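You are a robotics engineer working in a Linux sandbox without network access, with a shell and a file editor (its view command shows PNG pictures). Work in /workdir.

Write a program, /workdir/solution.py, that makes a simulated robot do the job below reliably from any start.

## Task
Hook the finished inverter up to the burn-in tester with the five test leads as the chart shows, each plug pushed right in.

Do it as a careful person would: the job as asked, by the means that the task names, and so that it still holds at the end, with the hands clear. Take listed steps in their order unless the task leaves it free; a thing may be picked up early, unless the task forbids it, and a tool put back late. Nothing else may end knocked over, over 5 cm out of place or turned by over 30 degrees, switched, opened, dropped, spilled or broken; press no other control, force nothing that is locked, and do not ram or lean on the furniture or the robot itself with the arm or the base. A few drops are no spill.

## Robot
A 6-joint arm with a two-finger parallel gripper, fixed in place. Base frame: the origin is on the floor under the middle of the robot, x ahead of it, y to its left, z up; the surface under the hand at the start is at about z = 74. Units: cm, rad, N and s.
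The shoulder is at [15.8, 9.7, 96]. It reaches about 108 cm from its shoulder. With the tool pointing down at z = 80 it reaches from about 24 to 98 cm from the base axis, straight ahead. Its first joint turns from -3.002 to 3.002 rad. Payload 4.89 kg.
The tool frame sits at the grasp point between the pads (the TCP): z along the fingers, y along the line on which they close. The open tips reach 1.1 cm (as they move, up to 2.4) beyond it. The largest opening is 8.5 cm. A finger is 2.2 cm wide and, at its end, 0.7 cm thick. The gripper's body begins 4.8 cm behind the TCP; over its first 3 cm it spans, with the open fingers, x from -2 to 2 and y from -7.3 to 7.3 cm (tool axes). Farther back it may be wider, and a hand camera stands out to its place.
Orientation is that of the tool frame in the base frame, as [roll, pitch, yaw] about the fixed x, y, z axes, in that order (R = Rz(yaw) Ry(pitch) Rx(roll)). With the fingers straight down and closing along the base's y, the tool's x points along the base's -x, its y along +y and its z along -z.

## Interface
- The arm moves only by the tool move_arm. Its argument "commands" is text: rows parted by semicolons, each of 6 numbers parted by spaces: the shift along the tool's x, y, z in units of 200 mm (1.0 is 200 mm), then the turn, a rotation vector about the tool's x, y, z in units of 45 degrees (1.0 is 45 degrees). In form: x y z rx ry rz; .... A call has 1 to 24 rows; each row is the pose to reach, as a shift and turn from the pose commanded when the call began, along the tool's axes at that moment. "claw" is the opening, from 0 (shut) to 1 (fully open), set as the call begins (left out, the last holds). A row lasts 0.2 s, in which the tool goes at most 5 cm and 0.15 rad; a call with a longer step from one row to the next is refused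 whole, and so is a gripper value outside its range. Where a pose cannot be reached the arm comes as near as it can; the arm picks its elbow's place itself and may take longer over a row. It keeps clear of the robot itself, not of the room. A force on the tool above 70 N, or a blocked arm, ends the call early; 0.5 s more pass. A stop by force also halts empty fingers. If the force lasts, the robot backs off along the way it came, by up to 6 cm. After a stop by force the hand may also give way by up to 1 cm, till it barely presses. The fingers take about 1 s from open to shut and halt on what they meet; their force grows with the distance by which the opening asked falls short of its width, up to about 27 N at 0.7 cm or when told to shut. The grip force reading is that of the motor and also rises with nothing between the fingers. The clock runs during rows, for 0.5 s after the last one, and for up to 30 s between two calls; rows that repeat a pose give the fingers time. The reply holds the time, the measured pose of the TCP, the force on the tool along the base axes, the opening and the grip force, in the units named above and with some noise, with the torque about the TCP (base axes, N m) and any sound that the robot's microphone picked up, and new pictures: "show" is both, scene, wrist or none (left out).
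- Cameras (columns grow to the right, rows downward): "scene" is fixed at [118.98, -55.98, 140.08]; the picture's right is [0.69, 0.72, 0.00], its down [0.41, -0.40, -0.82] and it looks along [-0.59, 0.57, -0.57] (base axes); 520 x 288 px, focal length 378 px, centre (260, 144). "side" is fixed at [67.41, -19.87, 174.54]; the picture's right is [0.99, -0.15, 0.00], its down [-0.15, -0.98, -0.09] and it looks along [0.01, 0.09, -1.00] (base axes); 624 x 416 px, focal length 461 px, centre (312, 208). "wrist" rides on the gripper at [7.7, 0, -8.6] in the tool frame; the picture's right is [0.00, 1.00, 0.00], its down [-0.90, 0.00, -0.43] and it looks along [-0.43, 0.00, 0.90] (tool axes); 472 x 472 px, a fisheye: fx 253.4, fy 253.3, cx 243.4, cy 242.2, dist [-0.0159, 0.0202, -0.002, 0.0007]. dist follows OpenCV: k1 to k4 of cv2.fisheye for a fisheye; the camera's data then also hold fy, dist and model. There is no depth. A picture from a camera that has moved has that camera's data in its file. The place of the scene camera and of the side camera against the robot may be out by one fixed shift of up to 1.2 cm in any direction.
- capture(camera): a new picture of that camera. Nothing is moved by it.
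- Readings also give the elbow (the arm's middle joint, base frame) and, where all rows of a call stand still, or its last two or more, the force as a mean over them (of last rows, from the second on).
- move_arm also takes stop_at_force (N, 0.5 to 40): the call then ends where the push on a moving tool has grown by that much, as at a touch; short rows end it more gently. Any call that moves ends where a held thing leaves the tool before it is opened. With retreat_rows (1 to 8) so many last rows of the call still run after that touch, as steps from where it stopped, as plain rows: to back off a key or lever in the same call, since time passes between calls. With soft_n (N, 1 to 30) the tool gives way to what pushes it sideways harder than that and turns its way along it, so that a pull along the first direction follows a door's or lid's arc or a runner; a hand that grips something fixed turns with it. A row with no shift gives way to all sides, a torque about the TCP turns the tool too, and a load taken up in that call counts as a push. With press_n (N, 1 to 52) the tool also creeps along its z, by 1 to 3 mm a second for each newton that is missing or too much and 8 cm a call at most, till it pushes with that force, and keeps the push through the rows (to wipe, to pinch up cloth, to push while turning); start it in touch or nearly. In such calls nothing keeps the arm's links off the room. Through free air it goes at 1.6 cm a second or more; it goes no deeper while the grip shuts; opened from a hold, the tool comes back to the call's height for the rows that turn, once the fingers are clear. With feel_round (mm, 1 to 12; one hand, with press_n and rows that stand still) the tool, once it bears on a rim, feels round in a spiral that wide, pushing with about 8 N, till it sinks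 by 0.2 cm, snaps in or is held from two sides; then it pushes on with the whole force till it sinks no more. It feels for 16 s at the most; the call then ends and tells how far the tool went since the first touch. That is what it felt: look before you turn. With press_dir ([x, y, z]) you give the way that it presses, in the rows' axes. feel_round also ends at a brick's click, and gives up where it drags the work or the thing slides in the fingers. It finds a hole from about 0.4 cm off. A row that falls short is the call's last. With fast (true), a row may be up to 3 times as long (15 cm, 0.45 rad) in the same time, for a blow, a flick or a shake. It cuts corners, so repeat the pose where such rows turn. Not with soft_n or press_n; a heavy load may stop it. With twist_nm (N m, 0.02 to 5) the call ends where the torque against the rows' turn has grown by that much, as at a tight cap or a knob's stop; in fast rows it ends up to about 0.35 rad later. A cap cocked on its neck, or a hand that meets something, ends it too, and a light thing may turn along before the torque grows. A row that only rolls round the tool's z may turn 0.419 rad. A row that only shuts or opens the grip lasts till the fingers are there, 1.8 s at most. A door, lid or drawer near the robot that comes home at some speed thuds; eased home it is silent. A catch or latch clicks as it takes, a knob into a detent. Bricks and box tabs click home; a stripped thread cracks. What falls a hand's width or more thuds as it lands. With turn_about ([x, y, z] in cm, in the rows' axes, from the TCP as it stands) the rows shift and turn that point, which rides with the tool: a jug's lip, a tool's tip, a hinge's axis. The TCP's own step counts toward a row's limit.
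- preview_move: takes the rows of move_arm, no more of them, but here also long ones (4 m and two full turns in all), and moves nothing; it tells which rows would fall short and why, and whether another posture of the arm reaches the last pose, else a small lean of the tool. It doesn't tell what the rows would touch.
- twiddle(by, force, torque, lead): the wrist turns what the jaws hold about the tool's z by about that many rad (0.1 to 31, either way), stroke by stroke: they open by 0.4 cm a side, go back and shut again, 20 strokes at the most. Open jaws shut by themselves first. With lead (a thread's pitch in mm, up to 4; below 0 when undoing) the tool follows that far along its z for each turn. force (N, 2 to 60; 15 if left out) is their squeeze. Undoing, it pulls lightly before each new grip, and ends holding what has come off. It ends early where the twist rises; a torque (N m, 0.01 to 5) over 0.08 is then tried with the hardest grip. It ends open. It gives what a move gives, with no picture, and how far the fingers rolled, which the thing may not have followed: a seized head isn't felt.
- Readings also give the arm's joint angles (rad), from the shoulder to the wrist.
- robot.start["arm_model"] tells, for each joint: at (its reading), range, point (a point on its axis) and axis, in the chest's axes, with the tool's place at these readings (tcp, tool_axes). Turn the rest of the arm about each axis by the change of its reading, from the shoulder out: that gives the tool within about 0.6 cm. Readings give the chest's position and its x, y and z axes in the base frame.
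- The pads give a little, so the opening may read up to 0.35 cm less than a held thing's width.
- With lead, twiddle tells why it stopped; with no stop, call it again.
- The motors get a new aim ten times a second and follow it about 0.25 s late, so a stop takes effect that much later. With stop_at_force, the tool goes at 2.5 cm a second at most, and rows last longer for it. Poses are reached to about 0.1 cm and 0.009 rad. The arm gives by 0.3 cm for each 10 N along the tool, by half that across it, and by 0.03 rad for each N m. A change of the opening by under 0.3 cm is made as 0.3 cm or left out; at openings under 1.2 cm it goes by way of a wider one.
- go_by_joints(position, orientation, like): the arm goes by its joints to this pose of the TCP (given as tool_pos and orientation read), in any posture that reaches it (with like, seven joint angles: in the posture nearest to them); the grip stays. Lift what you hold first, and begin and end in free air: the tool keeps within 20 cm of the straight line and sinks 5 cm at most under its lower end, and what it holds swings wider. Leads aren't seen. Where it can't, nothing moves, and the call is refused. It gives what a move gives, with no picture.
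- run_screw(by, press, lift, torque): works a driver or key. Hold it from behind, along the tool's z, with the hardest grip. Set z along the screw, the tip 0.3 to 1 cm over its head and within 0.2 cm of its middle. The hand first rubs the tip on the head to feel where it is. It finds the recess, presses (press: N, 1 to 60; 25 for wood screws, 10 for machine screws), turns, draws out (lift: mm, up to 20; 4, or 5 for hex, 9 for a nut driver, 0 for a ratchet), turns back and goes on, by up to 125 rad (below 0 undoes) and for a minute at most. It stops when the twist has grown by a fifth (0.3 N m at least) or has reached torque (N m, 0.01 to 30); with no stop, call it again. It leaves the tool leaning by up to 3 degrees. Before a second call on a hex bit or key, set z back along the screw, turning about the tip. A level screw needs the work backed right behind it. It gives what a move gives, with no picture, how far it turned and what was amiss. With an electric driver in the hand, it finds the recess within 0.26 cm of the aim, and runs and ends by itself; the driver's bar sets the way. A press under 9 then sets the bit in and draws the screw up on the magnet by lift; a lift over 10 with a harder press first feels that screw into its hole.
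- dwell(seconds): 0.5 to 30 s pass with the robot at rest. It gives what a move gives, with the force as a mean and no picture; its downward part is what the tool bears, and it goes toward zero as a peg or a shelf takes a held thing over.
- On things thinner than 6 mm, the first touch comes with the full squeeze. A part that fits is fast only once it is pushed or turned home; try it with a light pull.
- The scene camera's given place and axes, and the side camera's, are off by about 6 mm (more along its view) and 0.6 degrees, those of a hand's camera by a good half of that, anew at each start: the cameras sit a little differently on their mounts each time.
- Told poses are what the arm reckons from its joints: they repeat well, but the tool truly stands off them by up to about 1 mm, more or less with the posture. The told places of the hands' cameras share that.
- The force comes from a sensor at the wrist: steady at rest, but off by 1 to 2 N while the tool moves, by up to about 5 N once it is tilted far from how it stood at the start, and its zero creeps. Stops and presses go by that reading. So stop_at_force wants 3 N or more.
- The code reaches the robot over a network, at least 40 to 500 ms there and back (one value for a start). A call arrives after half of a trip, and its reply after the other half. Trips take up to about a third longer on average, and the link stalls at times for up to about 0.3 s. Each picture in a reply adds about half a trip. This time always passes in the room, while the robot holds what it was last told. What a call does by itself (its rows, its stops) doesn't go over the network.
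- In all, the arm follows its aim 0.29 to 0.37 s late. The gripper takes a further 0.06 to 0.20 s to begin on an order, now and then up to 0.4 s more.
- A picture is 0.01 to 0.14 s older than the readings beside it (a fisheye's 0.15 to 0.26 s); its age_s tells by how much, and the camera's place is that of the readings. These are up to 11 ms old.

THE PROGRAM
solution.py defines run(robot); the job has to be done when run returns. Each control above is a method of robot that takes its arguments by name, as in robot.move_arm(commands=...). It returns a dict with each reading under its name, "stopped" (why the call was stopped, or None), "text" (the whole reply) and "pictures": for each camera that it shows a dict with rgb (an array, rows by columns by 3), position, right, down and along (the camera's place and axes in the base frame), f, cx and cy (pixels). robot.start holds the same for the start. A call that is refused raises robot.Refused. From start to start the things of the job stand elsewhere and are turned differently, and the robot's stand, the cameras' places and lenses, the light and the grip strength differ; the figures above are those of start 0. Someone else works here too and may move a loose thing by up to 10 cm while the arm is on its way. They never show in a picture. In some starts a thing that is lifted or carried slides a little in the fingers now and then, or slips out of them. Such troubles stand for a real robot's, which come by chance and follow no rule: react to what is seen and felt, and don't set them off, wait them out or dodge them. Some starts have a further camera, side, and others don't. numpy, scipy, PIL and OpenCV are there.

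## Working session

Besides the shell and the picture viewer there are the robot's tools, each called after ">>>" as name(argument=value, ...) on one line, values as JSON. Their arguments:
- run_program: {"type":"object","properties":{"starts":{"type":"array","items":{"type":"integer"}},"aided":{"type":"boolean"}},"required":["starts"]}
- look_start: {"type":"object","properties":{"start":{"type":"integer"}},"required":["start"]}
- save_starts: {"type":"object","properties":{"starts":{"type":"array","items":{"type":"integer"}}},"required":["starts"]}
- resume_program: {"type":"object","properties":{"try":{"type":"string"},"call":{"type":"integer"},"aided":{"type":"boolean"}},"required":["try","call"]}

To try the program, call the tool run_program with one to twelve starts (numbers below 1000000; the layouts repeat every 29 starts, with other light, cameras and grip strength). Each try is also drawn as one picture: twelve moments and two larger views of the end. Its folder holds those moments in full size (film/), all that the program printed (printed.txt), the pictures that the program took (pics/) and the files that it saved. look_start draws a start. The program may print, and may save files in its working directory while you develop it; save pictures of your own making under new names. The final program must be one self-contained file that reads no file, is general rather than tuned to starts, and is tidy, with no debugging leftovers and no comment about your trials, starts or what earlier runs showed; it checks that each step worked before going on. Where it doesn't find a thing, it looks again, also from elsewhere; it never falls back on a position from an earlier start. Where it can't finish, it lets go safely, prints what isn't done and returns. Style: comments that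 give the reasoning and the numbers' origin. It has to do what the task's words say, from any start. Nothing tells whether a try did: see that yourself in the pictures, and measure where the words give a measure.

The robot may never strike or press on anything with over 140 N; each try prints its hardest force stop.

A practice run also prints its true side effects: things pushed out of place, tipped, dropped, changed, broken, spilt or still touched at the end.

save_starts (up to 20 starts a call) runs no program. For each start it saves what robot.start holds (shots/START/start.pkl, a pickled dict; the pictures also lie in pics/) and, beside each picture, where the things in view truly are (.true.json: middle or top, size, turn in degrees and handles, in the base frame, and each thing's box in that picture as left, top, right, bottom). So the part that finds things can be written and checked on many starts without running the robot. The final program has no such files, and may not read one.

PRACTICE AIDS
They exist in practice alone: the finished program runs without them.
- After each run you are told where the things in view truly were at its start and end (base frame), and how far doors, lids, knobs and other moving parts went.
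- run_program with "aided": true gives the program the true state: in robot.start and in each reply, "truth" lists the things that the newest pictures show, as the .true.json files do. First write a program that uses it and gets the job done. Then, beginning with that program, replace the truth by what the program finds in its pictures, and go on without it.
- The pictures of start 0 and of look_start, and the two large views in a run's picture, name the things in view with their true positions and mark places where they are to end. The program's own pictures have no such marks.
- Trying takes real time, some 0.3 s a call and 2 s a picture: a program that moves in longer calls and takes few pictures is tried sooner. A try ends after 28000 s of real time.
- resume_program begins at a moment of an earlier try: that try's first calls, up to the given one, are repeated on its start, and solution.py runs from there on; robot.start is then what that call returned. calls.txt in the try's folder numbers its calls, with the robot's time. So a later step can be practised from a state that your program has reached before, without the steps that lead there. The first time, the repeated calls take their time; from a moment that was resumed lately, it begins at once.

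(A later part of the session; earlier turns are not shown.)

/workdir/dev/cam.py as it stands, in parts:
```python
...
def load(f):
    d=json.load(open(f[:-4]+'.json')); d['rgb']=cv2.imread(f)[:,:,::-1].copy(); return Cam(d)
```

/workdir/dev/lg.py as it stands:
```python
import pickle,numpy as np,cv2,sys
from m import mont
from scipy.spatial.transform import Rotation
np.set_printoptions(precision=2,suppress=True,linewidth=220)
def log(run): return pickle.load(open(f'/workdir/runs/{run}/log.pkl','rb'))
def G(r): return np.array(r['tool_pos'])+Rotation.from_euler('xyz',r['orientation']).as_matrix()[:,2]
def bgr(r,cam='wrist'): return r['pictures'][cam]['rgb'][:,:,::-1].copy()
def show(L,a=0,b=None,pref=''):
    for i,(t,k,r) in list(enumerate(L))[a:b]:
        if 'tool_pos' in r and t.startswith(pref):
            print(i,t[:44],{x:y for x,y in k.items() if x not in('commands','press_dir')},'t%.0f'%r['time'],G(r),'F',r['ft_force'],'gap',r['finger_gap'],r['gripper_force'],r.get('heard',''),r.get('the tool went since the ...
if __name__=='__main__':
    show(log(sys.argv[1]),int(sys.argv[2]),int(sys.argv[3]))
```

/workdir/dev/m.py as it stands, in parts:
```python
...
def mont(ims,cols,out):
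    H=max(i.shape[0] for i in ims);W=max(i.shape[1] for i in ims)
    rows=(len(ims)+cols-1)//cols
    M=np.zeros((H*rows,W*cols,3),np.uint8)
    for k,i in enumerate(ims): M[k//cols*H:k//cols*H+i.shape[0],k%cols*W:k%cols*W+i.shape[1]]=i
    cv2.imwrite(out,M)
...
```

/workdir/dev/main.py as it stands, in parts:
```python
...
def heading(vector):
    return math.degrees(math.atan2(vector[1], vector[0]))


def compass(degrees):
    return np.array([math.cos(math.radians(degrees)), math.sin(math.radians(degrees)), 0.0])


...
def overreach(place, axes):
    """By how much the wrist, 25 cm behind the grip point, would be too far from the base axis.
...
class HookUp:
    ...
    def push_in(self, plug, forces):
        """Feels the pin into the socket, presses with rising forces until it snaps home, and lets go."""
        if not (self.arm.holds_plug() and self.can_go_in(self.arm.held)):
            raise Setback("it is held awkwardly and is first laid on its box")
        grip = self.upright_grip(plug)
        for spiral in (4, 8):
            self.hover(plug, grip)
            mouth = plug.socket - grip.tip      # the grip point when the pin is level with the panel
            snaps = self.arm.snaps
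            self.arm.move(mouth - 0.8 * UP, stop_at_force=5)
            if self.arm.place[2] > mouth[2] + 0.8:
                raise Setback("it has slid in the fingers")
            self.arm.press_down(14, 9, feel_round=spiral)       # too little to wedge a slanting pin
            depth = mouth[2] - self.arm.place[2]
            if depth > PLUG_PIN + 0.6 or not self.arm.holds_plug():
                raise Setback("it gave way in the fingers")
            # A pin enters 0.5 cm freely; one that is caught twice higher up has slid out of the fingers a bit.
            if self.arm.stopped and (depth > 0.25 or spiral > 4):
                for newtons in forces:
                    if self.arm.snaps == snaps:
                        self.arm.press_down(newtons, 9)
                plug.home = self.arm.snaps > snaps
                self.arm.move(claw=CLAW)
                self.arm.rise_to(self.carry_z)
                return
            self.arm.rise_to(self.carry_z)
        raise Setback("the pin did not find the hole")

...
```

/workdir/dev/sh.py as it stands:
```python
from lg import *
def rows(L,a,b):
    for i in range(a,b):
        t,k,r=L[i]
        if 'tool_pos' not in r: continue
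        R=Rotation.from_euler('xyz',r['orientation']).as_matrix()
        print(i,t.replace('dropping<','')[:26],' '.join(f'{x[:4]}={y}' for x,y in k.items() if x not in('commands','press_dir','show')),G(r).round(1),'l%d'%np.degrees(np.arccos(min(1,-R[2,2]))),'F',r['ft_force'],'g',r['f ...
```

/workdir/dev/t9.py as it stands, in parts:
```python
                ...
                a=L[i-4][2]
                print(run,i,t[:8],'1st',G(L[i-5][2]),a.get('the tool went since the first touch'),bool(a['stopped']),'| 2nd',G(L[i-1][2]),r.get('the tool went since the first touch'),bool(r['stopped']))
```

>>> run_program(starts=[211,215,220,222,223,224,225,226])

```text
start 211: the program ran to its end; ended at 515 s after 242 calls; force stops 1, the hardest at 70 N; side effects: none; picture: runs/017_start211/film.png
truly, at the start (base frame, cm): red test lead middle [74.0, 0.3, 75.1]; red plug middle [53.5, 0.2, 76.9], turned 0.0 degrees; red plug middle [94.5, 0.2, 76.9], turned 180.0 degrees; black test lead middle [74.0, 3.1, 75.0]; black plug middle [50.9, 2.9, 76.9], turned 0.0 degrees; black plug middle [97.1, 2.9, 76.9], turned 180.0 degrees; brown test lead middle [74.0, 5.7, 75.1]; brown plug middle [53.5, 5.6, 76.9], turned 0.0 degrees; brown plug middle [94.5, 5.6, 76.9], turned 180.0 degrees; blue test lead middle [74.0, 8.5, 75.0]; blue plug middle [50.9, 8.3, 76.9], turned 0.0 degrees; blue plug middle [97.1, 8.3, 76.9], turned -180.0 degrees; green test lead middle [74.0, 11.1, 75.1]; green plug middle [53.5, 11.0, 76.9], turned 0.0 degrees; green plug middle [94.5, 11.0, 76.9], turned 180.0 degrees
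truly, at the end (base frame, cm): red test lead middle [68.3, 14.9, 79.3]; red plug middle [53.6, 0.3, 77.0], turned 44.0 degrees; red plug middle [79.5, 24.8, 79.9], turned -12.0 degrees; black test lead middle [73.4, 13.0, 77.6]; black plug middle [57.1, 18.6, 79.9], turned -40.0 degrees; black plug middle [84.8, 24.8, 79.9], turned -145.0 degrees; brown test lead middle [75.7, 10.9, 77.0]; brown plug middle [61.3, 18.6, 79.9], turned -69.0 degrees; brown plug middle [90.2, 18.6, 79.9], turned -109.0 degrees; blue test lead middle [72.6, 8.2, 76.7]; blue plug middle [65.5, 18.6, 79.9], turned -78.0 degrees; blue plug middle [84.8, 18.6, 79.9], turned -112.0 degrees; green test lead middle [74.2, 9.9, 76.4]; green plug middle [69.7, 18.6, 79.9], turned -76.0 degrees; green plug middle [79.5, 18.6, 79.9], turned -107.0 degrees; burn-in tester middle [87.5, 21.6, 76.6], turned 0.0 degrees
FORCED SLIDE 0.2 cm 15 deg
The blue lead's plug for the inverter: it does not sit in its socket.
 found [60.6  4.4 82.1] tilt 18 pin -77 sc 0.21
 HOME 2
FORCED SLIDE 1.2 cm 5 deg
The black lead's plug for the inverter: it has slid in the fingers.
 found [52.1  6.9 80.3] tilt 73 pin -118 sc 0.74
The black lead's plug for the inverter: it gave way in the fingers.
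 found [53.4  5.5 80.2] tilt 75 pin -119 sc 0.63
 HOME 3
The red lead's plug for the tester: FORCED DROP.
 found [ 89.6 -12.3  76.8] tilt 90 pin 96 sc 0.45
 HOME 2
ALL RECOVERED

start 215: the program ran to its end; ended at 735 s after 347 calls; force stops 0; side effects: none; picture: runs/017_start215/film.png
truly, at the start (base frame, cm): red test lead middle [74.0, -19.7, 75.1]; red plug middle [53.5, -19.8, 76.9], turned 0.0 degrees; red plug middle [94.5, -19.8, 76.9], turned 180.0 degrees; black test lead middle [74.0, -16.9, 75.0]; black plug middle [50.9, -17.1, 76.9], turned 0.0 degrees; black plug middle [97.1, -17.1, 76.9], turned 180.0 degrees; brown test lead middle [74.0, -14.3, 75.1]; brown plug middle [53.5, -14.4, 76.9], turned 0.0 degrees; brown plug middle [94.5, -14.4, 76.9], turned 180.0 degrees; blue test lead middle [74.0, -11.5, 75.0]; blue plug middle [50.9, -11.7, 76.9], turned 0.0 degrees; blue plug middle [97.1, -11.7, 76.9], turned -180.0 degrees; green test lead middle [74.0, -8.9, 75.1]; green plug middle [53.5, -9.0, 76.9], turned 0.0 degrees; green plug middle [94.5, -9.0, 76.9], turned 180.0 degrees; finished inverter middle [60.5, 1.6, 76.6], turned 0.0 degrees
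truly, at the end (base frame, cm): red test lead middle [63.4, -3.6, 80.7]; red plug middle [53.8, 2.9, 80.0], turned -84.0 degrees; red plug middle [79.5, 4.8, 79.9], turned -144.0 degrees; black test lead middle [69.5, -7.4, 77.7]; black plug middle [57.1, -1.4, 79.9], turned -73.0 degrees; black plug middle [84.8, 4.8, 79.9], turned -145.0 degrees; brown test lead middle [78.9, -1.9, 79.8]; brown plug middle [61.3, -1.4, 79.9], turned -66.0 degrees; brown plug middle [90.2, -1.4, 79.9], turned -9.0 degrees; blue test lead middle [78.8, -10.5, 76.3]; blue plug middle [65.5, -1.4, 79.9], turned -71.0 degrees; blue plug middle [84.8, -1.4, 79.9], turned -57.0 degrees; green test lead middle [74.4, -10.2, 76.4]; green plug middle [69.7, -1.4, 79.9], turned -76.0 degrees; green plug middle [79.5, -1.4, 79.9], turned -103.0 degrees; finished inverter middle [60.5, 1.6, 76.6], turned 0.0 degrees
FORCED SLIDE 0.2 cm -7 deg
The blue lead's plug for the tester: the pin did not find the hole.
 found [75.6  9.9 80.2] tilt 76 pin -175 sc 0.62
 HOME 2
The brown lead's plug for the tester: FORCED DROP.
 found [85.2 -1.7 75.4] tilt 62 pin -39 sc 0.25
The brown lead's plug for the tester: it is held awkwardly and is first laid on its box.
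 found [86.8  0.7 79.7] tilt 90 pin 152 sc 0.55
The brown lead's plug for the tester: it is held awkwardly and is first laid on its box.
 found [81.9  8.2 79.7] tilt 90 pin 158 sc 0.57
 HOME 4
FORCED SLIDE 1.1 cm 16 deg
The red lead's plug for the inverter: it has slid in the fingers.
 found [51.   9.1 80.2] tilt 76 pin 5 sc 0.61
The red lead's plug for the inverter: it gave way in the fingers.
The red lead's plug for the inverter: it was not found.
 found [40.7  2.9 74.6] tilt 90 pin -58 sc 0.17
The red lead's plug for the inverter: it is held awkwardly and is first laid on its box.
GAVE UP

start 220: the program ran to its end; ended at 441 s after 219 calls; force stops 0; side effects: bt brown tester plug is still touched; bt brown lead is still touched; picture: runs/017_start220/film.png
truly, at the start (base frame, cm): red test lead middle [79.0, -14.7, 75.1]; red plug middle [58.5, -14.8, 76.9], turned 0.0 degrees; red plug middle [99.5, -14.8, 76.9], turned 180.0 degrees; black test lead middle [79.0, -11.9, 75.0]; black plug middle [55.9, -12.1, 76.9], turned 0.0 degrees; black plug middle [102.1, -12.1, 76.9], turned 180.0 degrees; brown test lead middle [79.0, -9.3, 75.1]; brown plug middle [58.5, -9.4, 76.9], turned 0.0 degrees; brown plug middle [99.5, -9.4, 76.9], turned 180.0 degrees; blue test lead middle [79.0, -6.5, 75.0]; blue plug middle [55.9, -6.7, 76.9], turned 0.0 degrees; blue plug middle [102.1, -6.7, 76.9], turned -180.0 degrees; green test lead middle [79.0, -3.9, 75.1]; green plug middle [58.5, -4.0, 76.9], turned 0.0 degrees; green plug middle [99.5, -4.0, 76.9], turned 180.0 degrees
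truly, at the end (base frame, cm): red test lead middle [79.0, -14.7, 75.1]; red plug middle [58.5, -14.8, 76.9], turned 1.0 degrees; red plug middle [99.5, -14.8, 76.9], turned 180.0 degrees; black test lead middle [79.0, -12.0, 75.0]; black plug middle [55.9, -12.1, 76.9], turned 0.0 degrees; black plug middle [102.1, -12.1, 76.9], turned -178.0 degrees; brown test lead middle [80.0, -4.1, 78.4]; brown plug middle [66.3, 3.6, 79.9], turned -68.0 degrees; brown plug middle [93.2, 0.8, 86.5], turned -165.0 degrees; blue test lead middle [79.5, -7.0, 76.4]; blue plug middle [70.5, 3.6, 79.9], turned -75.0 degrees; blue plug middle [89.8, 3.6, 79.9], turned -106.0 degrees; green test lead middle [79.2, -5.3, 76.5]; green plug middle [74.7, 3.6, 79.9], turned -77.0 degrees; green plug middle [84.5, 3.6, 79.9], turned -106.0 degrees; burn-in tester middle [92.5, 6.6, 76.6], turned 0.0 degrees
The brown lead's plug for the tester: FORCED DROP.
 found [87.9 -1.8 77.7] tilt 52 pin -50 sc 0.31
The brown lead's plug for the tester: it is held awkwardly and is first laid on its box.
 found [85.   4.9 80.1] tilt 67 pin -31 sc 0.16
The brown lead's plug for the tester: it is held awkwardly and is first laid on its box.
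 found [82.9  7.7 79.9] tilt 90 pin -21 sc 0.56
The brown lead's plug for the tester: the pin did not find the hole.
The brown lead's plug for the tester: it was not found.
The brown lead's plug for the tester: it was not found.
The brown lead's plug for the tester: it was not found.
The brown lead's plug for the tester: it was not found.
GAVE UP

start 222: the program ran to its end; ended at 462 s after 226 calls; force stops 0; side effects: none; picture: runs/017_start222/film.png
truly, at the start (base frame, cm): red test lead middle [74.0, -9.7, 75.1]; red plug middle [53.5, -9.8, 76.9], turned 0.0 degrees; red plug middle [94.5, -9.8, 76.9], turned 180.0 degrees; black test lead middle [74.0, -7.0, 75.0]; black plug middle [50.9, -7.1, 76.9], turned 0.0 degrees; black plug middle [97.1, -7.1, 76.9], turned 180.0 degrees; brown test lead middle [74.0, -4.3, 75.1]; brown plug middle [53.5, -4.4, 76.9], turned 0.0 degrees; brown plug middle [94.5, -4.4, 76.9], turned 180.0 degrees; blue test lead middle [74.0, -1.6, 75.0]; blue plug middle [50.9, -1.7, 76.9], turned 0.0 degrees; blue plug middle [97.1, -1.7, 76.9], turned 180.0 degrees; green test lead middle [74.0, 1.1, 75.1]; green plug middle [53.5, 1.0, 76.9], turned 0.0 degrees; green plug middle [94.5, 1.0, 76.9], turned 180.0 degrees; finished inverter middle [60.5, 11.6, 76.6], turned 0.0 degrees
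truly, at the end (base frame, cm): red test lead middle [74.0, -9.7, 75.1]; red plug middle [53.5, -9.8, 76.9], turned 0.0 degrees; red plug middle [94.5, -9.8, 76.9], turned 180.0 degrees; black test lead middle [74.0, -6.9, 75.0]; black plug middle [50.9, -7.1, 76.9], turned 0.0 degrees; black plug middle [97.1, -7.1, 76.9], turned -179.0 degrees; brown test lead middle [63.5, -9.2, 73.2]; brown plug middle [61.3, 8.6, 79.9], turned -69.0 degrees; brown plug middle [64.3, -17.7, 57.6], turned -160.0 degrees; blue test lead middle [79.7, -0.1, 76.7]; blue plug middle [65.5, 8.6, 80.0], turned -71.0 degrees; blue plug middle [84.8, 8.6, 80.0], turned -33.0 degrees; green test lead middle [74.4, 0.0, 76.5]; green plug middle [69.7, 8.6, 79.9], turned -75.0 degrees; green plug middle [79.5, 8.6, 79.9], turned -107.0 degrees; burn-in tester middle [87.5, 11.6, 76.6], turned 0.0 degrees
The blue lead's plug for the tester: FORCED DROP.
 found [93.9 -7.8 77. ] tilt 90 pin 114 sc 0.51
The blue lead's plug for the tester: it is held awkwardly and is first laid on its box.
 found [77.4  8.8 79.9] tilt 90 pin -163 sc 0.59
 HOME 3
FORCED SLIDE 0.7 cm -17 deg
The brown lead's plug for the tester: the pin did not find the hole.
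 found [84.5  7.8 80.1] tilt 71 pin -36 sc 0.43
The brown lead's plug for the tester: it does not sit in its socket.
The brown lead's plug for the tester: it was not found.
The brown lead's plug for the tester: it was not found.
The brown lead's plug for the tester: it was not found.
The brown lead's plug for the tester: it was not found.
GAVE UP

start 223: the program ran to its end; ended at 743 s after 322 calls; force stops 0; side effects: none; picture: runs/017_start223/film.png
truly, at the start (base frame, cm): red test lead middle [69.0, -9.7, 75.1]; red plug middle [48.5, -9.8, 76.9], turned 0.0 degrees; red plug middle [89.5, -9.8, 76.9], turned 180.0 degrees; black test lead middle [69.0, -6.9, 75.0]; black plug middle [45.9, -7.1, 76.9], turned 0.0 degrees; black plug middle [92.1, -7.1, 76.9], turned 180.0 degrees; brown test lead middle [69.0, -4.3, 75.1]; brown plug middle [48.5, -4.4, 76.9], turned 0.0 degrees; brown plug middle [89.5, -4.4, 76.9], turned 180.0 degrees; blue test lead middle [69.0, -1.5, 75.0]; blue plug middle [45.9, -1.7, 76.9], turned 0.0 degrees; blue plug middle [92.1, -1.7, 76.9], turned -180.0 degrees; green test lead middle [69.0, 1.1, 75.1]; green plug middle [48.5, 1.0, 76.9], turned 0.0 degrees; green plug middle [89.5, 1.0, 76.9], turned 180.0 degrees
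truly, at the end (base frame, cm): red test lead middle [69.0, -9.7, 75.1]; red plug middle [48.5, -9.8, 76.9], turned 0.0 degrees; red plug middle [89.5, -9.8, 76.9], turned 180.0 degrees; black test lead middle [69.0, -6.9, 75.0]; black plug middle [45.9, -7.1, 76.9], turned 0.0 degrees; black plug middle [92.1, -7.1, 76.9], turned 180.0 degrees; brown test lead middle [69.0, -4.3, 75.1]; brown plug middle [48.5, -4.4, 76.9], turned 0.0 degrees; brown plug middle [89.5, -4.4, 76.9], turned 180.0 degrees; blue test lead middle [69.7, 2.0, 77.8]; blue plug middle [68.8, 14.3, 75.5], turned -104.0 degrees; blue plug middle [79.8, 8.6, 79.9], turned -110.0 degrees; green test lead middle [74.3, 2.6, 77.0]; green plug middle [64.7, 8.6, 79.9], turned -69.0 degrees; green plug middle [74.5, 8.6, 79.9], turned -105.0 degrees; hook-up chart middle [69.0, 29.1, 87.3], turned 0.0 degrees
FORCED SLIDE 0.7 cm -7 deg
The green lead's plug for the tester: the pin did not find the hole.
 found [76.6 10.2 80.3] tilt 90 pin -140 sc 0.51
The green lead's plug for the tester: it gave way in the fingers.
 found [77.7  7.7 80.3] tilt 70 pin 2 sc 0.35
 HOME 3
FORCED SLIDE 1.1 cm 11 deg
The blue lead's plug for the inverter: it has slid in the fingers.
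 found [69.7  8.7 75.2] tilt 127 pin 146 sc 0.17
The blue lead's plug for the inverter: the fingers could not get hold of it.
 found [69.6  8.7 75.1] tilt 128 pin 146 sc 0.14
The blue lead's plug for the inverter: the fingers could not get hold of it.
 found [69.6  8.7 75.1] tilt 127 pin 147 sc 0.15
The blue lead's plug for the inverter: the fingers could not get hold of it.
 found [69.6  8.7 75.1] tilt 127 pin 149 sc 0.15
The blue lead's plug for the inverter: the fingers could not get hold of it.
 found [69.6  8.8 75.1] tilt 125 pin 146 sc 0.15
The blue lead's plug for the inverter: the fingers could not get hold of it.
GAVE UP

start 224: the program ran to its end; ended at 752 s after 326 calls; force stops 0; side effects: none; picture: runs/017_start224/film.png
truly, at the start (base frame, cm): red test lead middle [79.0, -9.7, 75.1]; red plug middle [58.5, -9.8, 76.9], turned 0.0 degrees; red plug middle [99.5, -9.8, 76.9], turned 180.0 degrees; black test lead middle [79.0, -6.9, 75.0]; black plug middle [55.9, -7.1, 76.9], turned 0.0 degrees; black plug middle [102.1, -7.1, 76.9], turned 180.0 degrees; brown test lead middle [79.0, -4.3, 75.1]; brown plug middle [58.5, -4.4, 76.9], turned 0.0 degrees; brown plug middle [99.5, -4.4, 76.9], turned 180.0 degrees; blue test lead middle [79.0, -1.5, 75.0]; blue plug middle [55.9, -1.7, 76.9], turned 0.0 degrees; blue plug middle [102.1, -1.7, 76.9], turned -180.0 degrees; green test lead middle [79.0, 1.1, 75.1]; green plug middle [58.5, 1.0, 76.9], turned 0.0 degrees; green plug middle [99.5, 1.0, 76.9], turned 180.0 degrees
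truly, at the end (base frame, cm): red test lead middle [79.0, -9.7, 75.1]; red plug middle [58.5, -9.8, 76.9], turned 0.0 degrees; red plug middle [99.5, -9.8, 76.9], turned 180.0 degrees; black test lead middle [79.0, -7.0, 75.0]; black plug middle [55.9, -7.1, 76.9], turned 0.0 degrees; black plug middle [102.1, -7.1, 76.9], turned 180.0 degrees; brown test lead middle [79.0, -4.8, 75.1]; brown plug middle [58.5, -4.4, 76.9], turned -2.0 degrees; brown plug middle [99.5, -4.4, 76.9], turned 180.0 degrees; blue test lead middle [82.3, 1.1, 77.2]; blue plug middle [70.5, 8.6, 79.9], turned -69.0 degrees; blue plug middle [88.0, 13.1, 79.8], turned -103.0 degrees; green test lead middle [79.2, 7.5, 80.4]; green plug middle [74.7, 8.6, 79.9], turned -11.0 degrees; green plug middle [84.5, 8.6, 79.9], turned -111.0 degrees; burn-in tester middle [92.5, 11.6, 76.6], turned 0.0 degrees
FORCED SLIDE 0.4 cm -7 deg
The green lead's plug for the inverter: it does not sit in its socket.
 found [76.1 18.7 82.6] tilt 19 pin 133 sc 0.19
The green lead's plug for the inverter: the fingers could not get hold of it.
 found [76.  18.9 83.1] tilt 17 pin 112 sc 0.18
The green lead's plug for the inverter: the fingers could not get hold of it.
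 found [76.2 19.4 82.5] tilt 13 pin 85 sc 0.20
The green lead's plug for the inverter: the fingers could not get hold of it.
 found [65.1  3.1 82.1] tilt 8 pin 79 sc 0.21
The green lead's plug for the inverter: the pin did not find the hole.
 found [64.9  9.5 80.4] tilt 70 pin 157 sc 0.54
 HOME 6
The blue lead's plug for the tester: FORCED DROP.
 found [88.1  2.  79.8] tilt 90 pin -44 sc 0.52
The blue lead's plug for the tester: it does not sit in its socket.
 found [79.9  4.9 80.1] tilt 78 pin -26 sc 0.14
The blue lead's plug for the tester: it is held awkwardly and is first laid on its box.
GAVE UP

start 225: the program ran to its end; ended at 560 s after 225 calls; force stops 0; side effects: none; picture: runs/017_start225/film.png
truly, at the start (base frame, cm): red test lead middle [74.0, 0.3, 75.1]; red plug middle [53.5, 0.2, 76.9], turned 0.0 degrees; red plug middle [94.5, 0.2, 76.9], turned 180.0 degrees; black test lead middle [74.0, 3.1, 75.0]; black plug middle [50.9, 2.9, 76.9], turned 0.0 degrees; black plug middle [97.1, 2.9, 76.9], turned 180.0 degrees; brown test lead middle [74.0, 5.7, 75.1]; brown plug middle [53.5, 5.6, 76.9], turned 0.0 degrees; brown plug middle [94.5, 5.6, 76.9], turned 180.0 degrees; blue test lead middle [74.0, 8.5, 75.0]; blue plug middle [50.9, 8.3, 76.9], turned 0.0 degrees; blue plug middle [97.1, 8.3, 76.9], turned -180.0 degrees; green test lead middle [74.0, 11.1, 75.1]; green plug middle [53.5, 11.0, 76.9], turned 0.0 degrees; green plug middle [94.5, 11.0, 76.9], turned 180.0 degrees; finished inverter middle [60.5, 21.6, 76.6], turned 0.0 degrees
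truly, at the end (base frame, cm): red test lead middle [68.5, 9.1, 76.6]; red plug middle [53.5, 0.2, 76.9], turned -4.0 degrees; red plug middle [79.5, 24.8, 80.1], turned -144.0 degrees; black test lead middle [68.9, 12.8, 77.8]; black plug middle [57.1, 18.6, 80.1], turned -80.0 degrees; black plug middle [84.8, 24.8, 79.9], turned -145.0 degrees; brown test lead middle [75.8, 10.9, 77.2]; brown plug middle [61.3, 18.6, 79.9], turned -70.0 degrees; brown plug middle [90.2, 18.6, 79.9], turned -107.0 degrees; blue test lead middle [72.0, 9.6, 76.4]; blue plug middle [65.5, 18.6, 79.9], turned -145.0 degrees; blue plug middle [84.8, 18.6, 79.9], turned -96.0 degrees; green test lead middle [78.4, 11.1, 76.4]; green plug middle [69.7, 18.6, 79.9], turned -70.0 degrees; green plug middle [79.5, 18.6, 79.9], turned -67.0 degrees; burn-in tester middle [87.5, 21.6, 76.6], turned 0.0 degrees
FORCED SLIDE 0.8 cm -9 deg
The green lead's plug for the tester: the pin did not find the hole.
 found [75.   9.3 80.3] tilt 77 pin -128 sc 0.57
 HOME 2
FORCED SLIDE 0.7 cm 11 deg
The blue lead's plug for the inverter: the pin did not find the hole.
 found [62.5  9.7 79.9] tilt 90 pin -34 sc 0.48
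 HOME 2
The red lead's plug for the tester: FORCED DROP.
 found [84.   1.8 82.6] tilt 11 pin 56 sc 0.42
 HOME 2
ALL RECOVERED

start 226: the program ran to its end; ended at 592 s after 252 calls; force stops 0; side effects: none; picture: runs/017_start226/film.png
truly, at the start (base frame, cm): red test lead middle [79.0, -14.7, 75.1]; red plug middle [58.5, -14.8, 76.9], turned 0.0 degrees; red plug middle [99.5, -14.8, 76.9], turned 180.0 degrees; black test lead middle [79.0, -12.0, 75.0]; black plug middle [55.9, -12.1, 76.9], turned 0.0 degrees; black plug middle [102.1, -12.1, 76.9], turned 180.0 degrees; brown test lead middle [79.0, -9.3, 75.1]; brown plug middle [58.5, -9.4, 76.9], turned 0.0 degrees; brown plug middle [99.5, -9.4, 76.9], turned 180.0 degrees; blue test lead middle [79.0, -6.6, 75.0]; blue plug middle [55.9, -6.7, 76.9], turned 0.0 degrees; blue plug middle [102.1, -6.7, 76.9], turned 180.0 degrees; green test lead middle [79.0, -3.9, 75.1]; green plug middle [58.5, -4.0, 76.9], turned 0.0 degrees; green plug middle [99.5, -4.0, 76.9], turned 180.0 degrees; finished inverter middle [65.5, 6.6, 76.6], turned 0.0 degrees
truly, at the end (base frame, cm): red test lead middle [79.0, -14.7, 75.1]; red plug middle [58.5, -14.8, 76.9], turned 0.0 degrees; red plug middle [99.5, -14.8, 76.9], turned 180.0 degrees; black test lead middle [79.0, -12.0, 75.0]; black plug middle [55.9, -12.1, 76.9], turned 0.0 degrees; black plug middle [102.1, -12.1, 76.9], turned 180.0 degrees; brown test lead middle [79.2, -3.7, 77.8]; brown plug middle [66.3, 3.6, 79.9], turned -72.0 degrees; brown plug middle [95.2, 3.6, 79.9], turned -168.0 degrees; blue test lead middle [80.7, -6.7, 76.6]; blue plug middle [70.5, 3.6, 79.9], turned -40.0 degrees; blue plug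 middle [89.8, 3.6, 79.9], turned -105.0 degrees; green test lead middle [81.0, -3.5, 77.2]; green plug middle [74.7, 3.6, 79.9], turned -70.0 degrees; green plug middle [84.5, 3.6, 79.9], turned -165.0 degrees; burn-in tester middle [92.5, 6.6, 76.6], turned 0.0 degrees
FORCED SLIDE 0.4 cm -13 deg
The green lead's plug for the tester: the pin did not find the hole.
 found [79.2  8.3 79.9] tilt 90 pin -5 sc 0.54
The green lead's plug for the tester: the pin did not find the hole.
 found [74.2  8.9 80.2] tilt 72 pin -25 sc 0.51
 HOME 3
The blue lead's plug for the inverter: FORCED DROP.
 found [47.1 -2.  76.8] tilt 77 pin -104 sc 0.52
The blue lead's plug for the inverter: it is held awkwardly and is first laid on its box.
 found [62.4  8.3 79.9] tilt 90 pin -178 sc 0.59
 HOME 3
FORCED SLIDE 1.1 cm -12 deg
The brown lead's plug for the tester: it has slid in the fingers.
 found [84.   7.5 79.7] tilt 90 pin -36 sc 0.57
 HOME 2
ALL RECOVERED
```

```bash
cd /workdir/dev; cat > t11.py <<'E'
from sh import *
ims=[]
for run,who in (('017_start220','brown T'),('017_start222','brown T')):
    L=log(run)
    i=[i for i,(t,k,r) in enumerate(L) if t.startswith(who) and 'pick_up' in t and k.get('claw')==0][-1]
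    e=next(n for n in range(i,len(L)) if '<scan' in L[n][0])
    print(run); rows(L,i-2,e)
    c=[n for n in range(i) if 'close_up' in L[n][0] and L[n][2].get('pictures')][-1]
    ims+=[cv2.resize(bgr(L[c][2])[80:280,140:340],None,fx=2,fy=2)]+[cv2.resize(bgr(L[n][2])[220:380,160:320],None,fx=2.5,fy=2.5,interpolation=cv2.INTER_CUBIC) for n in (i+2,e,e+3)]
mont(ims,4,'/workdir/view/a.png')
E
python t11.py
```

```text
017_start220
152 brown T lower_to<pick_up<c stop=4 [92.   7.9 80.9] l28 F [-0.8, 1.4, 1.7] g 2.96 0.1  
153 brown T lower_to<pick_up<c  [92.1  7.9 81.2] l28 F [0.1, 1.3, 0.0] g 2.92 0.1  
154 brown T shut_on<shutting<p claw=0 [92.1  7.9 81.2] l28 F [0.2, 0.9, -0.1] g 1.29 30.8  
155 brown T pick_up<connect<co  [92.   7.9 87.6] l28 F [0.0, 0.9, -0.7] g 1.29 30.6  
156 brown T look<hover<push_in  [94.6  3.2 87.8] l53 F [0.7, -0.4, -0.2] g 1.29 30.6  
157 brown T push_in<connect<co stop=5 [94.9  2.6 83.5] l53 F [0.9, -0.6, 0.4] g 1.29 30.5  2: the force on the tool 
158 brown T press_down<push_in pres=14 feel=4 [95.3  2.8 83.1] l53 F [-1.6, 2.0, 5.1] g 1.26 31.1  
159 brown T rise_to<push_in<co  [95.3  2.8 87.2] l53 F [0.4, -1.3, -0.8] g 1.26 30.2  
160 brown T look<hover<push_in  [95.1  2.8 87.5] l55 F [1.0, -0.7, -1.2] g 1.26 30.6  
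161 brown T push_in<connect<co stop=5 [95.1  2.5 83.1] l55 F [0.8, -0.3, 1.5] g 1.26 30.8  2: the force on the tool 
162 brown T press_down<push_in pres=14 feel=8 [95.6  2.8 82.9] l55 F [-1.6, 3.3, 8.1] g 1.26 31.3  
163 brown T rise_to<push_in<co  [95.6  2.6 84.9] l55 F [0.8, -0.2, -0.9] g 1.26 31.3  
164 brown T rise_to<lay_aside<  [95.5  2.7 87.6] l55 F [0.6, -0.4, -1.4] g 1.26 30.9  
165 brown T lay_aside<connect_  [95.5  2.7 87.6] l55 F [0.5, -0.2, -1.3] g 1.26 31.2  
166 brown T let_go<connect_lea stop=4 [95.5  2.7 82.8] l54 F [0.6, -0.7, -0.1] g 1.26 30.8  2: the force on the tool 
167 brown T let_go<connect_lea claw=0.35 [95.5  2.7 82.8] l54 F [0.5, -0.3, -0.2] g 2.96 0.1  
168 brown T let_go<connect_lea  [95.5  2.7 87.6] l54 F [1.4, -0.4, -1.2] g 2.96 0.0  Traceback (most recent call last):
  File "/workdir/dev/t11.py", line 9, in <module>
    ims+=[cv2.resize(bgr(L[c][2])[80:280,140:340],None,fx=2,fy=2)]+[cv2.resize(bgr(L[n][2])[220:380,160:320],None,fx=2.5,fy=2.5,interpolation=cv2.INTER_CUBIC) for n in (i+2,e,e+3)]
                                                                               ~~~^^^^^^^^^
  File "/workdir/dev/lg.py", line 7, in bgr
    def bgr(r,cam='wrist'): return r['pictures'][cam]['rgb'][:,:,::-1].copy()
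                                   ~~~~~~~~~~~~~^^^^^
KeyError: 'wrist'
```

View /workdir/view/a.png

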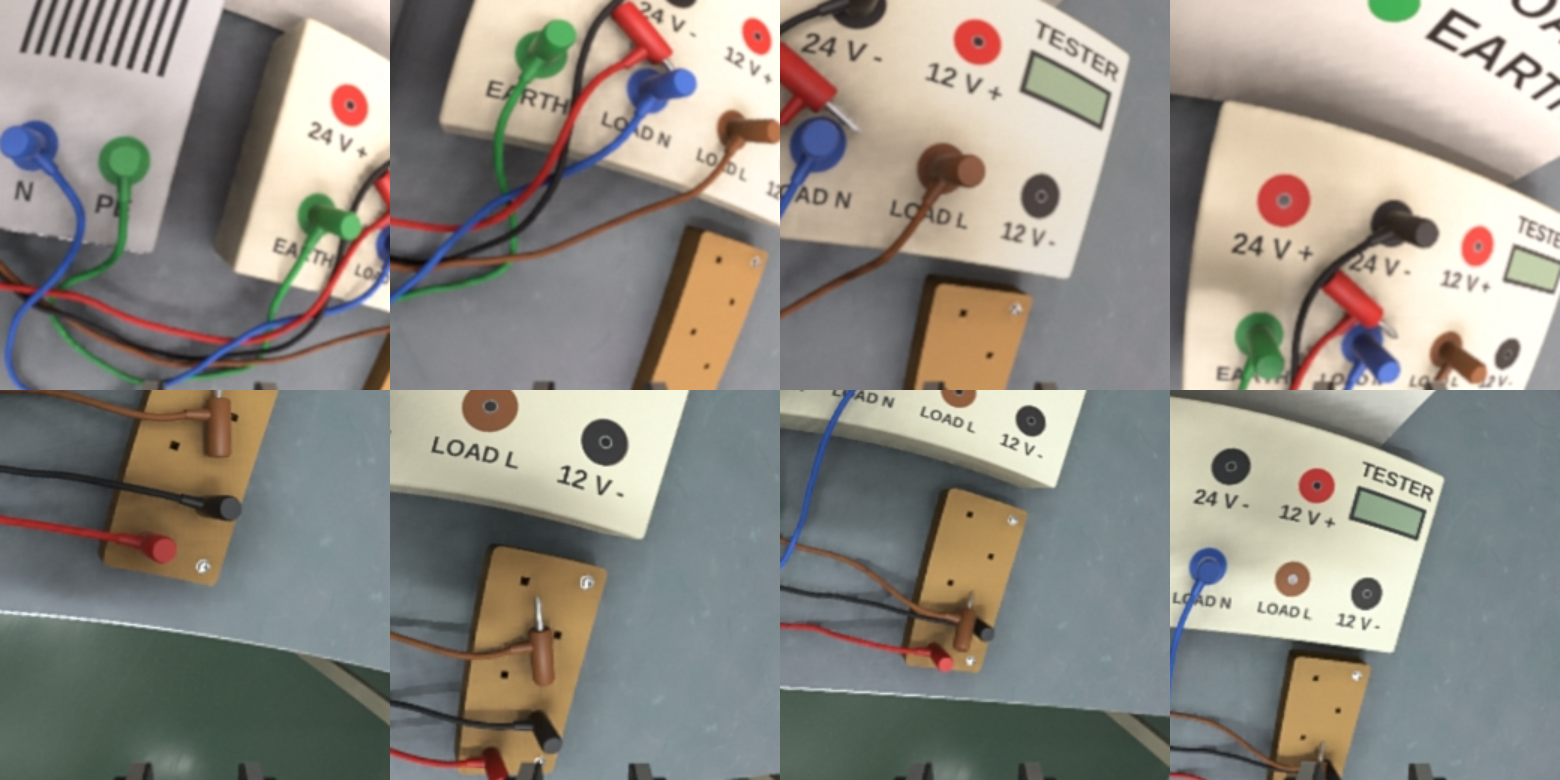

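```bash
cd /workdir/dev; cat > t11.py <<'E'
from sh import *
from main import heading,overreach
ims=[]
for run,who in (('017_start220','brown T'),('017_start222','brown T')):
    L=log(run)
    i=[i for i,(t,k,r) in enumerate(L) if t.startswith(who) and 'pick_up' in t and k.get('claw')==0][-1]
    e=next(n for n in range(i,len(L)) if '<scan' in L[n][0] and L[n][2].get('pictures'))
    print(run)
    if '222' in run: rows(L,i-2,e)
    else:
        for n in (155,156,160,165):
            r=L[n][2]; R=Rotation.from_euler('xyz',r['orientation']).as_matrix()
            print(n,r['joint angles'],heading(-R[:,0]),overreach(G(r),R),[l for l in r['text'].split('\n') if 'short' in l or 'reach' in l or 'row' in l], list(r.keys()) if n==156 else '')
    c=[n for n in range(i) if 'close_up' in L[n][0] and L[n][2].get('pictures')][-1]
    ims+=[cv2.resize(bgr(L[c][2])[80:280,140:340],None,fx=2,fy=2)]+[cv2.resize(bgr(L[n][2])[220:380,160:320],None,fx=2.5,fy=2.5,interpolation=cv2.INTER_CUBIC) for n in (i+2,e,e+3)]
mont(ims,4,'/workdir/view/a.png')
E
python t11.py
```

```text
017_start220
155 [-0.017, 0.836, 0.0, 1.244, 2.548, 1.731, 0.314] -21.2333949692489 0 [] 
156 [-0.337, 1.421, 0.0, 0.026, 0.993, 0.726, 0.869] -76.23734330180791 0 ['out of reach, approached as far as the arm can: row 13 (row 13: joint 3 at its end (1 is at the shoulder); short by 0.5 cm and 0.07 rad)'] ['stopped', 'text', 'time', 'tool_pos', 'orientation', 'ft_force', 'ft_torque', 'finger_gap', 'gripper_force', 'joint angles', 'elbow', 'out of reach, approached as far as the arm can', "joints allow a turn about the tool's z of", 'chest position', 'chest axes', 'pictures']
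160 [-0.346, 1.433, 0.0, 0.023, 0.998, 0.691, 0.911] -80.70641410382835 0 ['out of reach, approached as far as the arm can: row 1 (row 1: joint 3 at its end (1 is at the shoulder); short by 0.3 cm and 0.052 rad)'] 
165 [-0.346, 1.426, 0.0, 0.038, 1.023, 0.688, 0.92] -80.30534364723675 0 ['out of reach, approached as far as the arm can: row 1 (row 1: joint 3 at its end (1 is at the shoulder); short by 0.6 cm and 0.14 rad)'] 
017_start222
159 brown T lower_to<pick_up<c stop=4 [89.  13.2 80.8] l15 F [0.0, -0.9, 1.0] g 3.04 0.2  
160 brown T lower_to<pick_up<c  [89.  13.2 81.1] l15 F [0.6, 0.0, -0.2] g 3.04 0.1  
161 brown T shut_on<shutting<p claw=0 [89.  13.2 81.3] l15 F [-0.6, 0.9, 2.0] g 1.28 40.3  
162 brown T pick_up<connect<co  [88.9 13.1 87.4] l15 F [-0.1, 0.1, -2.2] g 1.28 39.3  
163 brown T look<hover<push_in  [90.1  8.  87.9] l52 F [-1.3, 2.7, 1.6] g 1.28 40.2  
164 brown T push_in<connect<co stop=5 [90.4  7.7 83.6] l52 F [-1.4, 3.0, 2.8] g 1.28 39.6  2: the force on the tool 
165 brown T press_down<push_in pres=14 feel=4 [89.7  8.1 81.8] l53 F [-1.0, 2.4, 2.6] g 1.15 39.8  10: it sank and bears aga
166 brown T push_in<connect<co claw=0.35 [89.7  8.1 81.8] l53 F [-1.4, 2.7, 1.6] g 2.91 0.1  
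167 brown T rise_to<push_in<co  [89.8  8.1 87.3] l53 F [-1.6, 1.7, 0.5] g 2.91 0.1  
168 brown T press_on_top<conne claw=0 [89.6  8.2 87.3] l51 F [-1.6, 1.8, 1.2] g 1.2 40.2  
169 brown T press_on_top<conne stop=4 [90.2  8.6 83.1] l51 F [-1.7, 1.7, 2.6] g 1.2 39.3  
170 brown T rise_to<press_on_t  [90.   8.7 86.1] l50 F [-1.4, 2.7, 1.6] g 1.2 39.8  
171 brown T rise_to<lay_aside<  [89.9  8.8 87.4] l50 F [-1.4, 1.4, 0.7] g 1.2 39.9  
172 brown T lay_aside<connect_  [89.6  9.1 87.4] l46 F [-1.3, 1.4, 1.5] g 1.2 39.3  
173 brown T let_go<connect_lea stop=4 [89.5  9.2 81.7] l46 F [-1.2, 1.5, 2.7] g 1.2 39.9  2: the force on the tool 
174 brown T let_go<connect_lea claw=0.35 [89.5  9.1 81.7] l46 F [-0.9, 2.6, 2.2] g 2.91 0.1  
175 brown T let_go<connect_lea  [89.6  9.1 87.4] l46 F [-1.4, 1.7, 1.8] g 2.96 0.1  
176 brown T rise_to<views_roun claw=0.35 [89.6  9.1 87.4] l46 F [-1.1, 1.9, 1.8] g 2.96 0.1  
```

View /workdir/view/a.png

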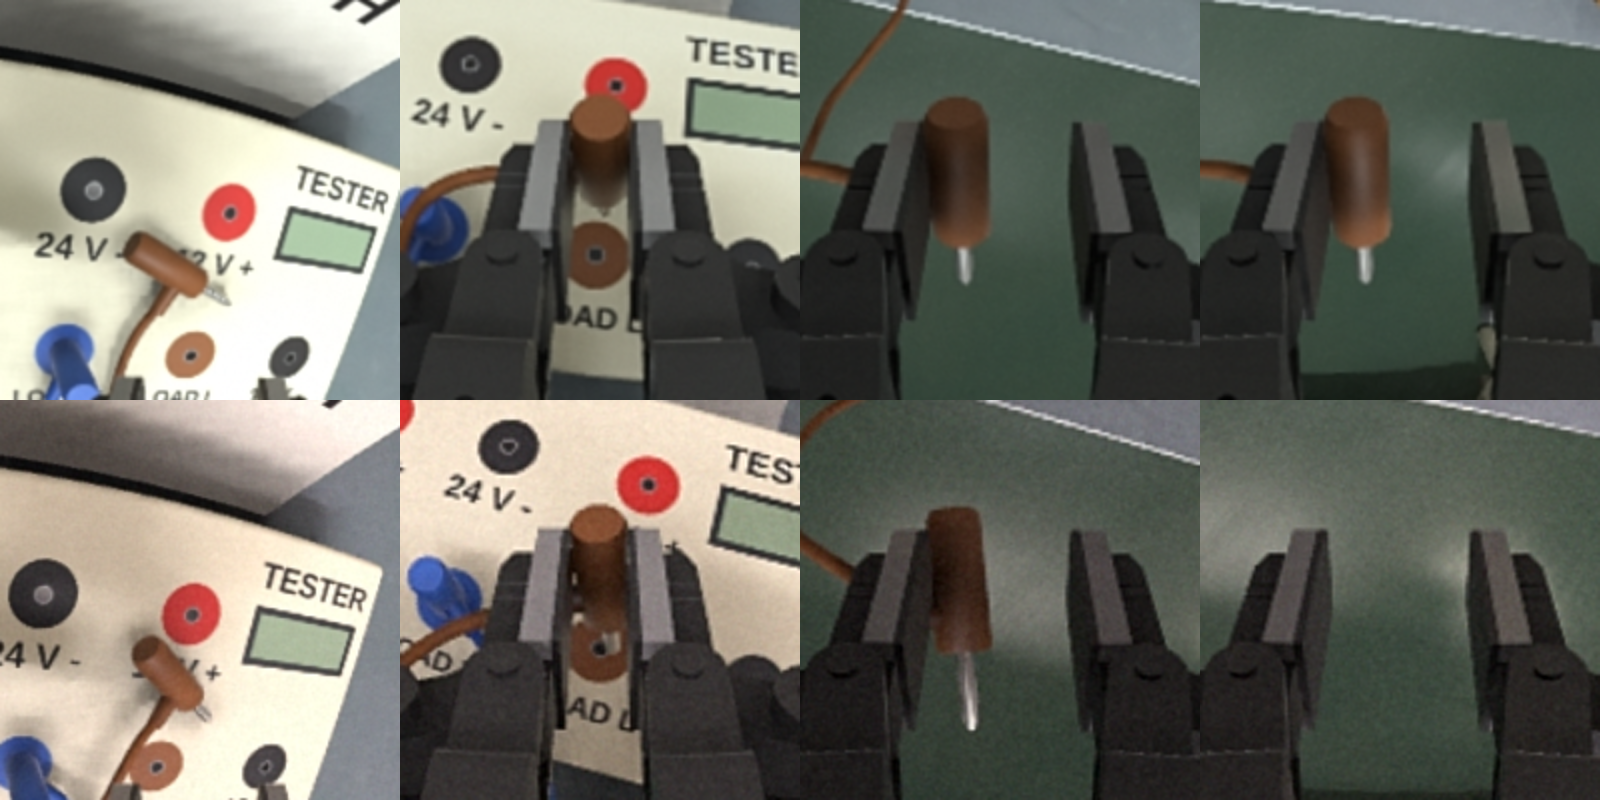

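```bash
cd /workdir/dev; cat > t12.py <<'E'
from sh import *
from main import *
import glob
L=log('017_start220')
r=L[156][2]; R=Rotation.from_euler('xyz',r['orientation']).as_matrix(); print(R[:,2],G(r)-25*R[:,2])
pts=[]
for p in sorted(glob.glob('/workdir/runs/01[457]*/log.pkl')):
    L=pickle.load(open(p,'rb'))
    for i,(t,k,r) in enumerate(L):
        if 'joint angles' in r and (r['joint angles'][3]<0.5 or any('reach' in x for x in r)):
            R=Rotation.from_euler('xyz',r['orientation']).as_matrix(); g=G(r); P=g-25*R[:,2]
            tilt=math.atan2(compass(heading(g))@R[:,2],-R[2,2]); t2=math.atan2(compass(r['joint angles'][0]*57.3)@R[:,2],-R[2,2])
            if not pts or pts[-1]!=(p,t[:14]): print(p[14:26],i,t[:24],np.round(r['joint angles'],2),'P %.1f z %.0f tilt %d/%d'%(np.hypot(*P[:2]),P[2],np.degrees(tilt),np.degrees(t2)),any('reach' in x for x in r))
            pts.append((p,t[:14]))
E
python t12.py | tail -30
```

```text
017_start224 182 green I lower_to<pick_up [ 0.06  1.35  0.    0.02  0.98  1.33 -2.64] P 96.0 z 109 tilt -19/-22 True
017_start224 183 green I dropping<lower_t [ 0.06  1.35  0.    0.02  0.98  1.33 -2.64] P 95.9 z 109 tilt -18/-22 False
017_start224 185 green I let_go<connect_l [ 0.06  1.35  0.    0.02  0.98  1.33 -2.64] P 95.9 z 109 tilt -18/-22 False
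017_start224 187 green I dropping<rise_to [ 0.06  1.32  0.    0.06  1.    1.33 -2.65] P 95.8 z 110 tilt -18/-22 False
017_start224 266 blue T dropping<look<sig [-0.17  1.22  0.    0.43  1.99  1.51 -0.16] P 95.5 z 111 tilt 19/19 False
017_start224 296 blue T push_in<connect<c [-0.24  1.23  0.    0.43  1.26  0.98  0.79] P 95.2 z 103 tilt -9/-22 False
017_start224 297 blue T press_down<push_i [-0.24  1.25  0.    0.42  1.26  0.96  0.78] P 95.4 z 101 tilt -9/-23 False
017_start224 298 blue T push_in<connect<c [-0.24  1.25  0.    0.42  1.26  0.96  0.78] P 95.4 z 101 tilt -9/-23 False
017_start224 299 blue T dropping<rise_to< [-0.24  1.24  0.    0.32  1.15  0.96  0.78] P 95.4 z 106 tilt -9/-23 False
017_start226 71 green T dropping<look<ho [-0.36  1.4   0.    0.06  0.57  0.83  0.51] P 93.9 z 100 tilt -30/-50 False
017_start226 72 green T push_in<connect< [-0.36  1.37  0.    0.23  0.72  0.83  0.51] P 94.0 z 95 tilt -30/-50 False
017_start226 73 green T press_down<push_ [-0.36  1.35  0.    0.28  0.74  0.82  0.51] P 93.7 z 95 tilt -29/-51 True
017_start226 74 green T dropping<rise_to [-0.36  1.38  0.    0.12  0.61  0.83  0.5 ] P 93.9 z 99 tilt -30/-50 False
017_start226 76 green T push_in<connect< [-0.36  1.37  0.    0.24  0.72  0.83  0.51] P 94.0 z 95 tilt -30/-50 False
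017_start226 77 green T press_down<push_ [-0.36  1.45  0.    0.08  0.64  0.83  0.51] P 94.4 z 95 tilt -30/-51 False
017_start226 78 green T dropping<rise_to [-0.36  1.42  0.    0.06  0.6   0.83  0.51] P 94.2 z 98 tilt -29/-50 True
017_start226 81 green T let_go<connect_l [-0.35  1.35  0.    0.26  0.78  0.86  0.5 ] P 94.1 z 96 tilt -28/-47 False
017_start226 84 green T dropping<rise_to [-0.35  1.35  0.    0.14  0.66  0.86  0.5 ] P 94.1 z 100 tilt -28/-48 False
017_start226 102 green T push_in<connect< [-0.33  1.34  0.    0.25  0.82  0.95  0.52] P 94.7 z 98 tilt -28/-44 False
017_start226 103 green T press_down<push_ [-0.33  1.46  0.    0.03  0.7   0.95  0.49] P 95.1 z 97 tilt -30/-45 True
017_start226 104 green T push_in<connect< [-0.33  1.46  0.    0.03  0.7   0.95  0.49] P 95.1 z 97 tilt -30/-45 False
017_start226 105 green T dropping<rise_to [-0.33  1.42  0.    0.02  0.66  0.95  0.5 ] P 94.8 z 100 tilt -29/-44 True
017_start226 184 blue T dropping<look<sig [-0.23  1.22  0.    0.41  1.97  1.49 -0.21] P 95.6 z 111 tilt 19/19 False
017_start226 244 brown T dropping<look<ho [-0.36  1.4   0.    0.08  0.97  0.64  0.91] P 96.5 z 101 tilt 2/-29 True
017_start226 245 brown T push_in<connect< [-0.36  1.44  0.    0.12  1.05  0.65  0.91] P 96.8 z 97 tilt 2/-29 False
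017_start226 246 brown T press_down<push_ [-0.37  1.5   0.    0.04  0.98  0.61  0.86] P 96.8 z 95 tilt 3/-32 False
017_start226 247 brown T push_in<connect< [-0.37  1.5   0.    0.04  0.98  0.61  0.86] P 96.8 z 95 tilt 3/-32 False
017_start226 248 brown T dropping<rise_to [-0.37  1.44  0.    0.03  0.92  0.61  0.87] P 96.5 z 100 tilt 4/-31 False
017_start226 250 brown T press_on_top<con [-0.36  1.4   0.    0.2   1.05  0.6   0.88] P 96.5 z 97 tilt 5/-30 False
017_start226 252 brown T dropping<rise_to [-0.36  1.4   0.    0.17  1.04  0.6   0.89] P 96.5 z 98 tilt 5/-30 False
```

```bash
cd /workdir/dev; cat > t13.py <<'E'
from sh import *
import glob,os
ims=[]
for p in sorted(glob.glob('/workdir/runs/017*/log.pkl')):
    run=os.path.basename(os.path.dirname(p)); L=log(run)
    for i,(t,k,r) in enumerate(L):
        if k.get('feel_round')==4:
            R=Rotation.from_euler('xyz',r['orientation']).as_matrix(); lean=-R[2,2]<.8
            if lean:
                s=next(n for n in range(i,0,-1) if L[n][1].get('claw')==0); Rs=Rotation.from_euler('xyz',L[s][2]['orientation']).as_matrix()
                ok=any('snap' in str(L[n][2].get('heard')) for n in range(i,min(len(L),i+7)))
                print(len(ims),run[-3:],t[:8],'pick l%d'%np.degrees(np.arccos(-Rs[2,2])),'z %.2f'%G(L[s][2])[2],'g',L[s][2]['finger_gap'],'in l%d'%np.degrees(np.arccos(-R[2,2])),r.get('the tool went since the first touch'),'z %.2f'%G(L[i-1][2])[2],bool(r['stopped']),'OK' if ok else '--')
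                im=cv2.resize(bgr(L[i-2][2])[225:365,190:300],None,fx=2,fy=2,interpolation=cv2.INTER_CUBIC); cv2.putText(im,'%d %s'%(len(ims),'OK' if ok else '--'),(3,18),0,.6,(0,0,255),2); ims.append(im)
mont(ims,7,'/workdir/view/a.png')
E
python t13.py
```

```text
0 211 black I  pick l15 z 81.33 g 1.23 in l58 [-0.35, 0.07, -0.35] z 83.58 True --
1 211 black I  pick l14 z 81.39 g 1.23 in l63 [-0.06, -0.07, -0.52] z 83.24 True OK
2 211 red T pr pick l28 z 78.11 g 1.28 in l63 [0.16, 0.21, -0.66] z 83.00 True OK
3 215 blue T p pick l14 z 81.17 g 1.29 in l64 [-0.05, -0.11, -0.85] z 83.64 True OK
4 215 brown T  pick l24 z 81.14 g 1.23 in l67 [-0.17, 0.04, -1.07] z 83.62 True OK
5 215 red I pr pick l15 z 81.39 g 1.29 in l61 [-0.24, -0.4, -0.68] z 83.51 True --
6 220 brown T  pick l28 z 81.16 g 1.29 in l53 [0.38, 0.24, -0.39] z 83.49 False --
7 222 blue T p pick l26 z 81.10 g 1.28 in l65 [-0.03, -0.08, -0.58] z 82.70 True OK
8 222 brown T  pick l15 z 81.26 g 1.28 in l53 [-0.66, 0.29, -1.76] z 83.57 True --
9 223 green T  pick l27 z 81.58 g 1.25 in l70 [-0.55, -0.95, -2.95] z 83.53 True --
10 223 green T  pick l14 z 81.38 g 1.27 in l59 [0.17, -0.35, -1.27] z 83.04 True OK
11 224 green I  pick l15 z 81.36 g 1.23 in l58 [-0.04, -0.21, -0.82] z 83.47 True OK
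12 224 blue T p pick l28 z 81.10 g 1.27 in l41 [0.06, 0.64, -1.04] z 83.60 True --
13 225 green T  pick l15 z 81.45 g 1.28 in l64 [-0.02, -0.15, -0.8] z 83.59 True OK
14 225 blue I p pick l28 z 81.16 g 1.28 in l66 [0.03, -0.06, -0.83] z 83.53 True OK
15 226 green T  pick l27 z 81.23 g 1.28 in l62 [-0.02, 0.02, -0.32] z 83.62 False --
16 226 green T  pick l14 z 81.50 g 1.24 in l55 [0.16, -0.29, -0.69] z 83.08 True OK
17 226 blue I p pick l27 z 81.20 g 1.28 in l65 [0.05, -0.21, -1.29] z 83.56 True OK
18 226 brown T  pick l28 z 81.22 g 1.28 in l61 [-0.05, -0.14, -0.97] z 83.72 True OK
```

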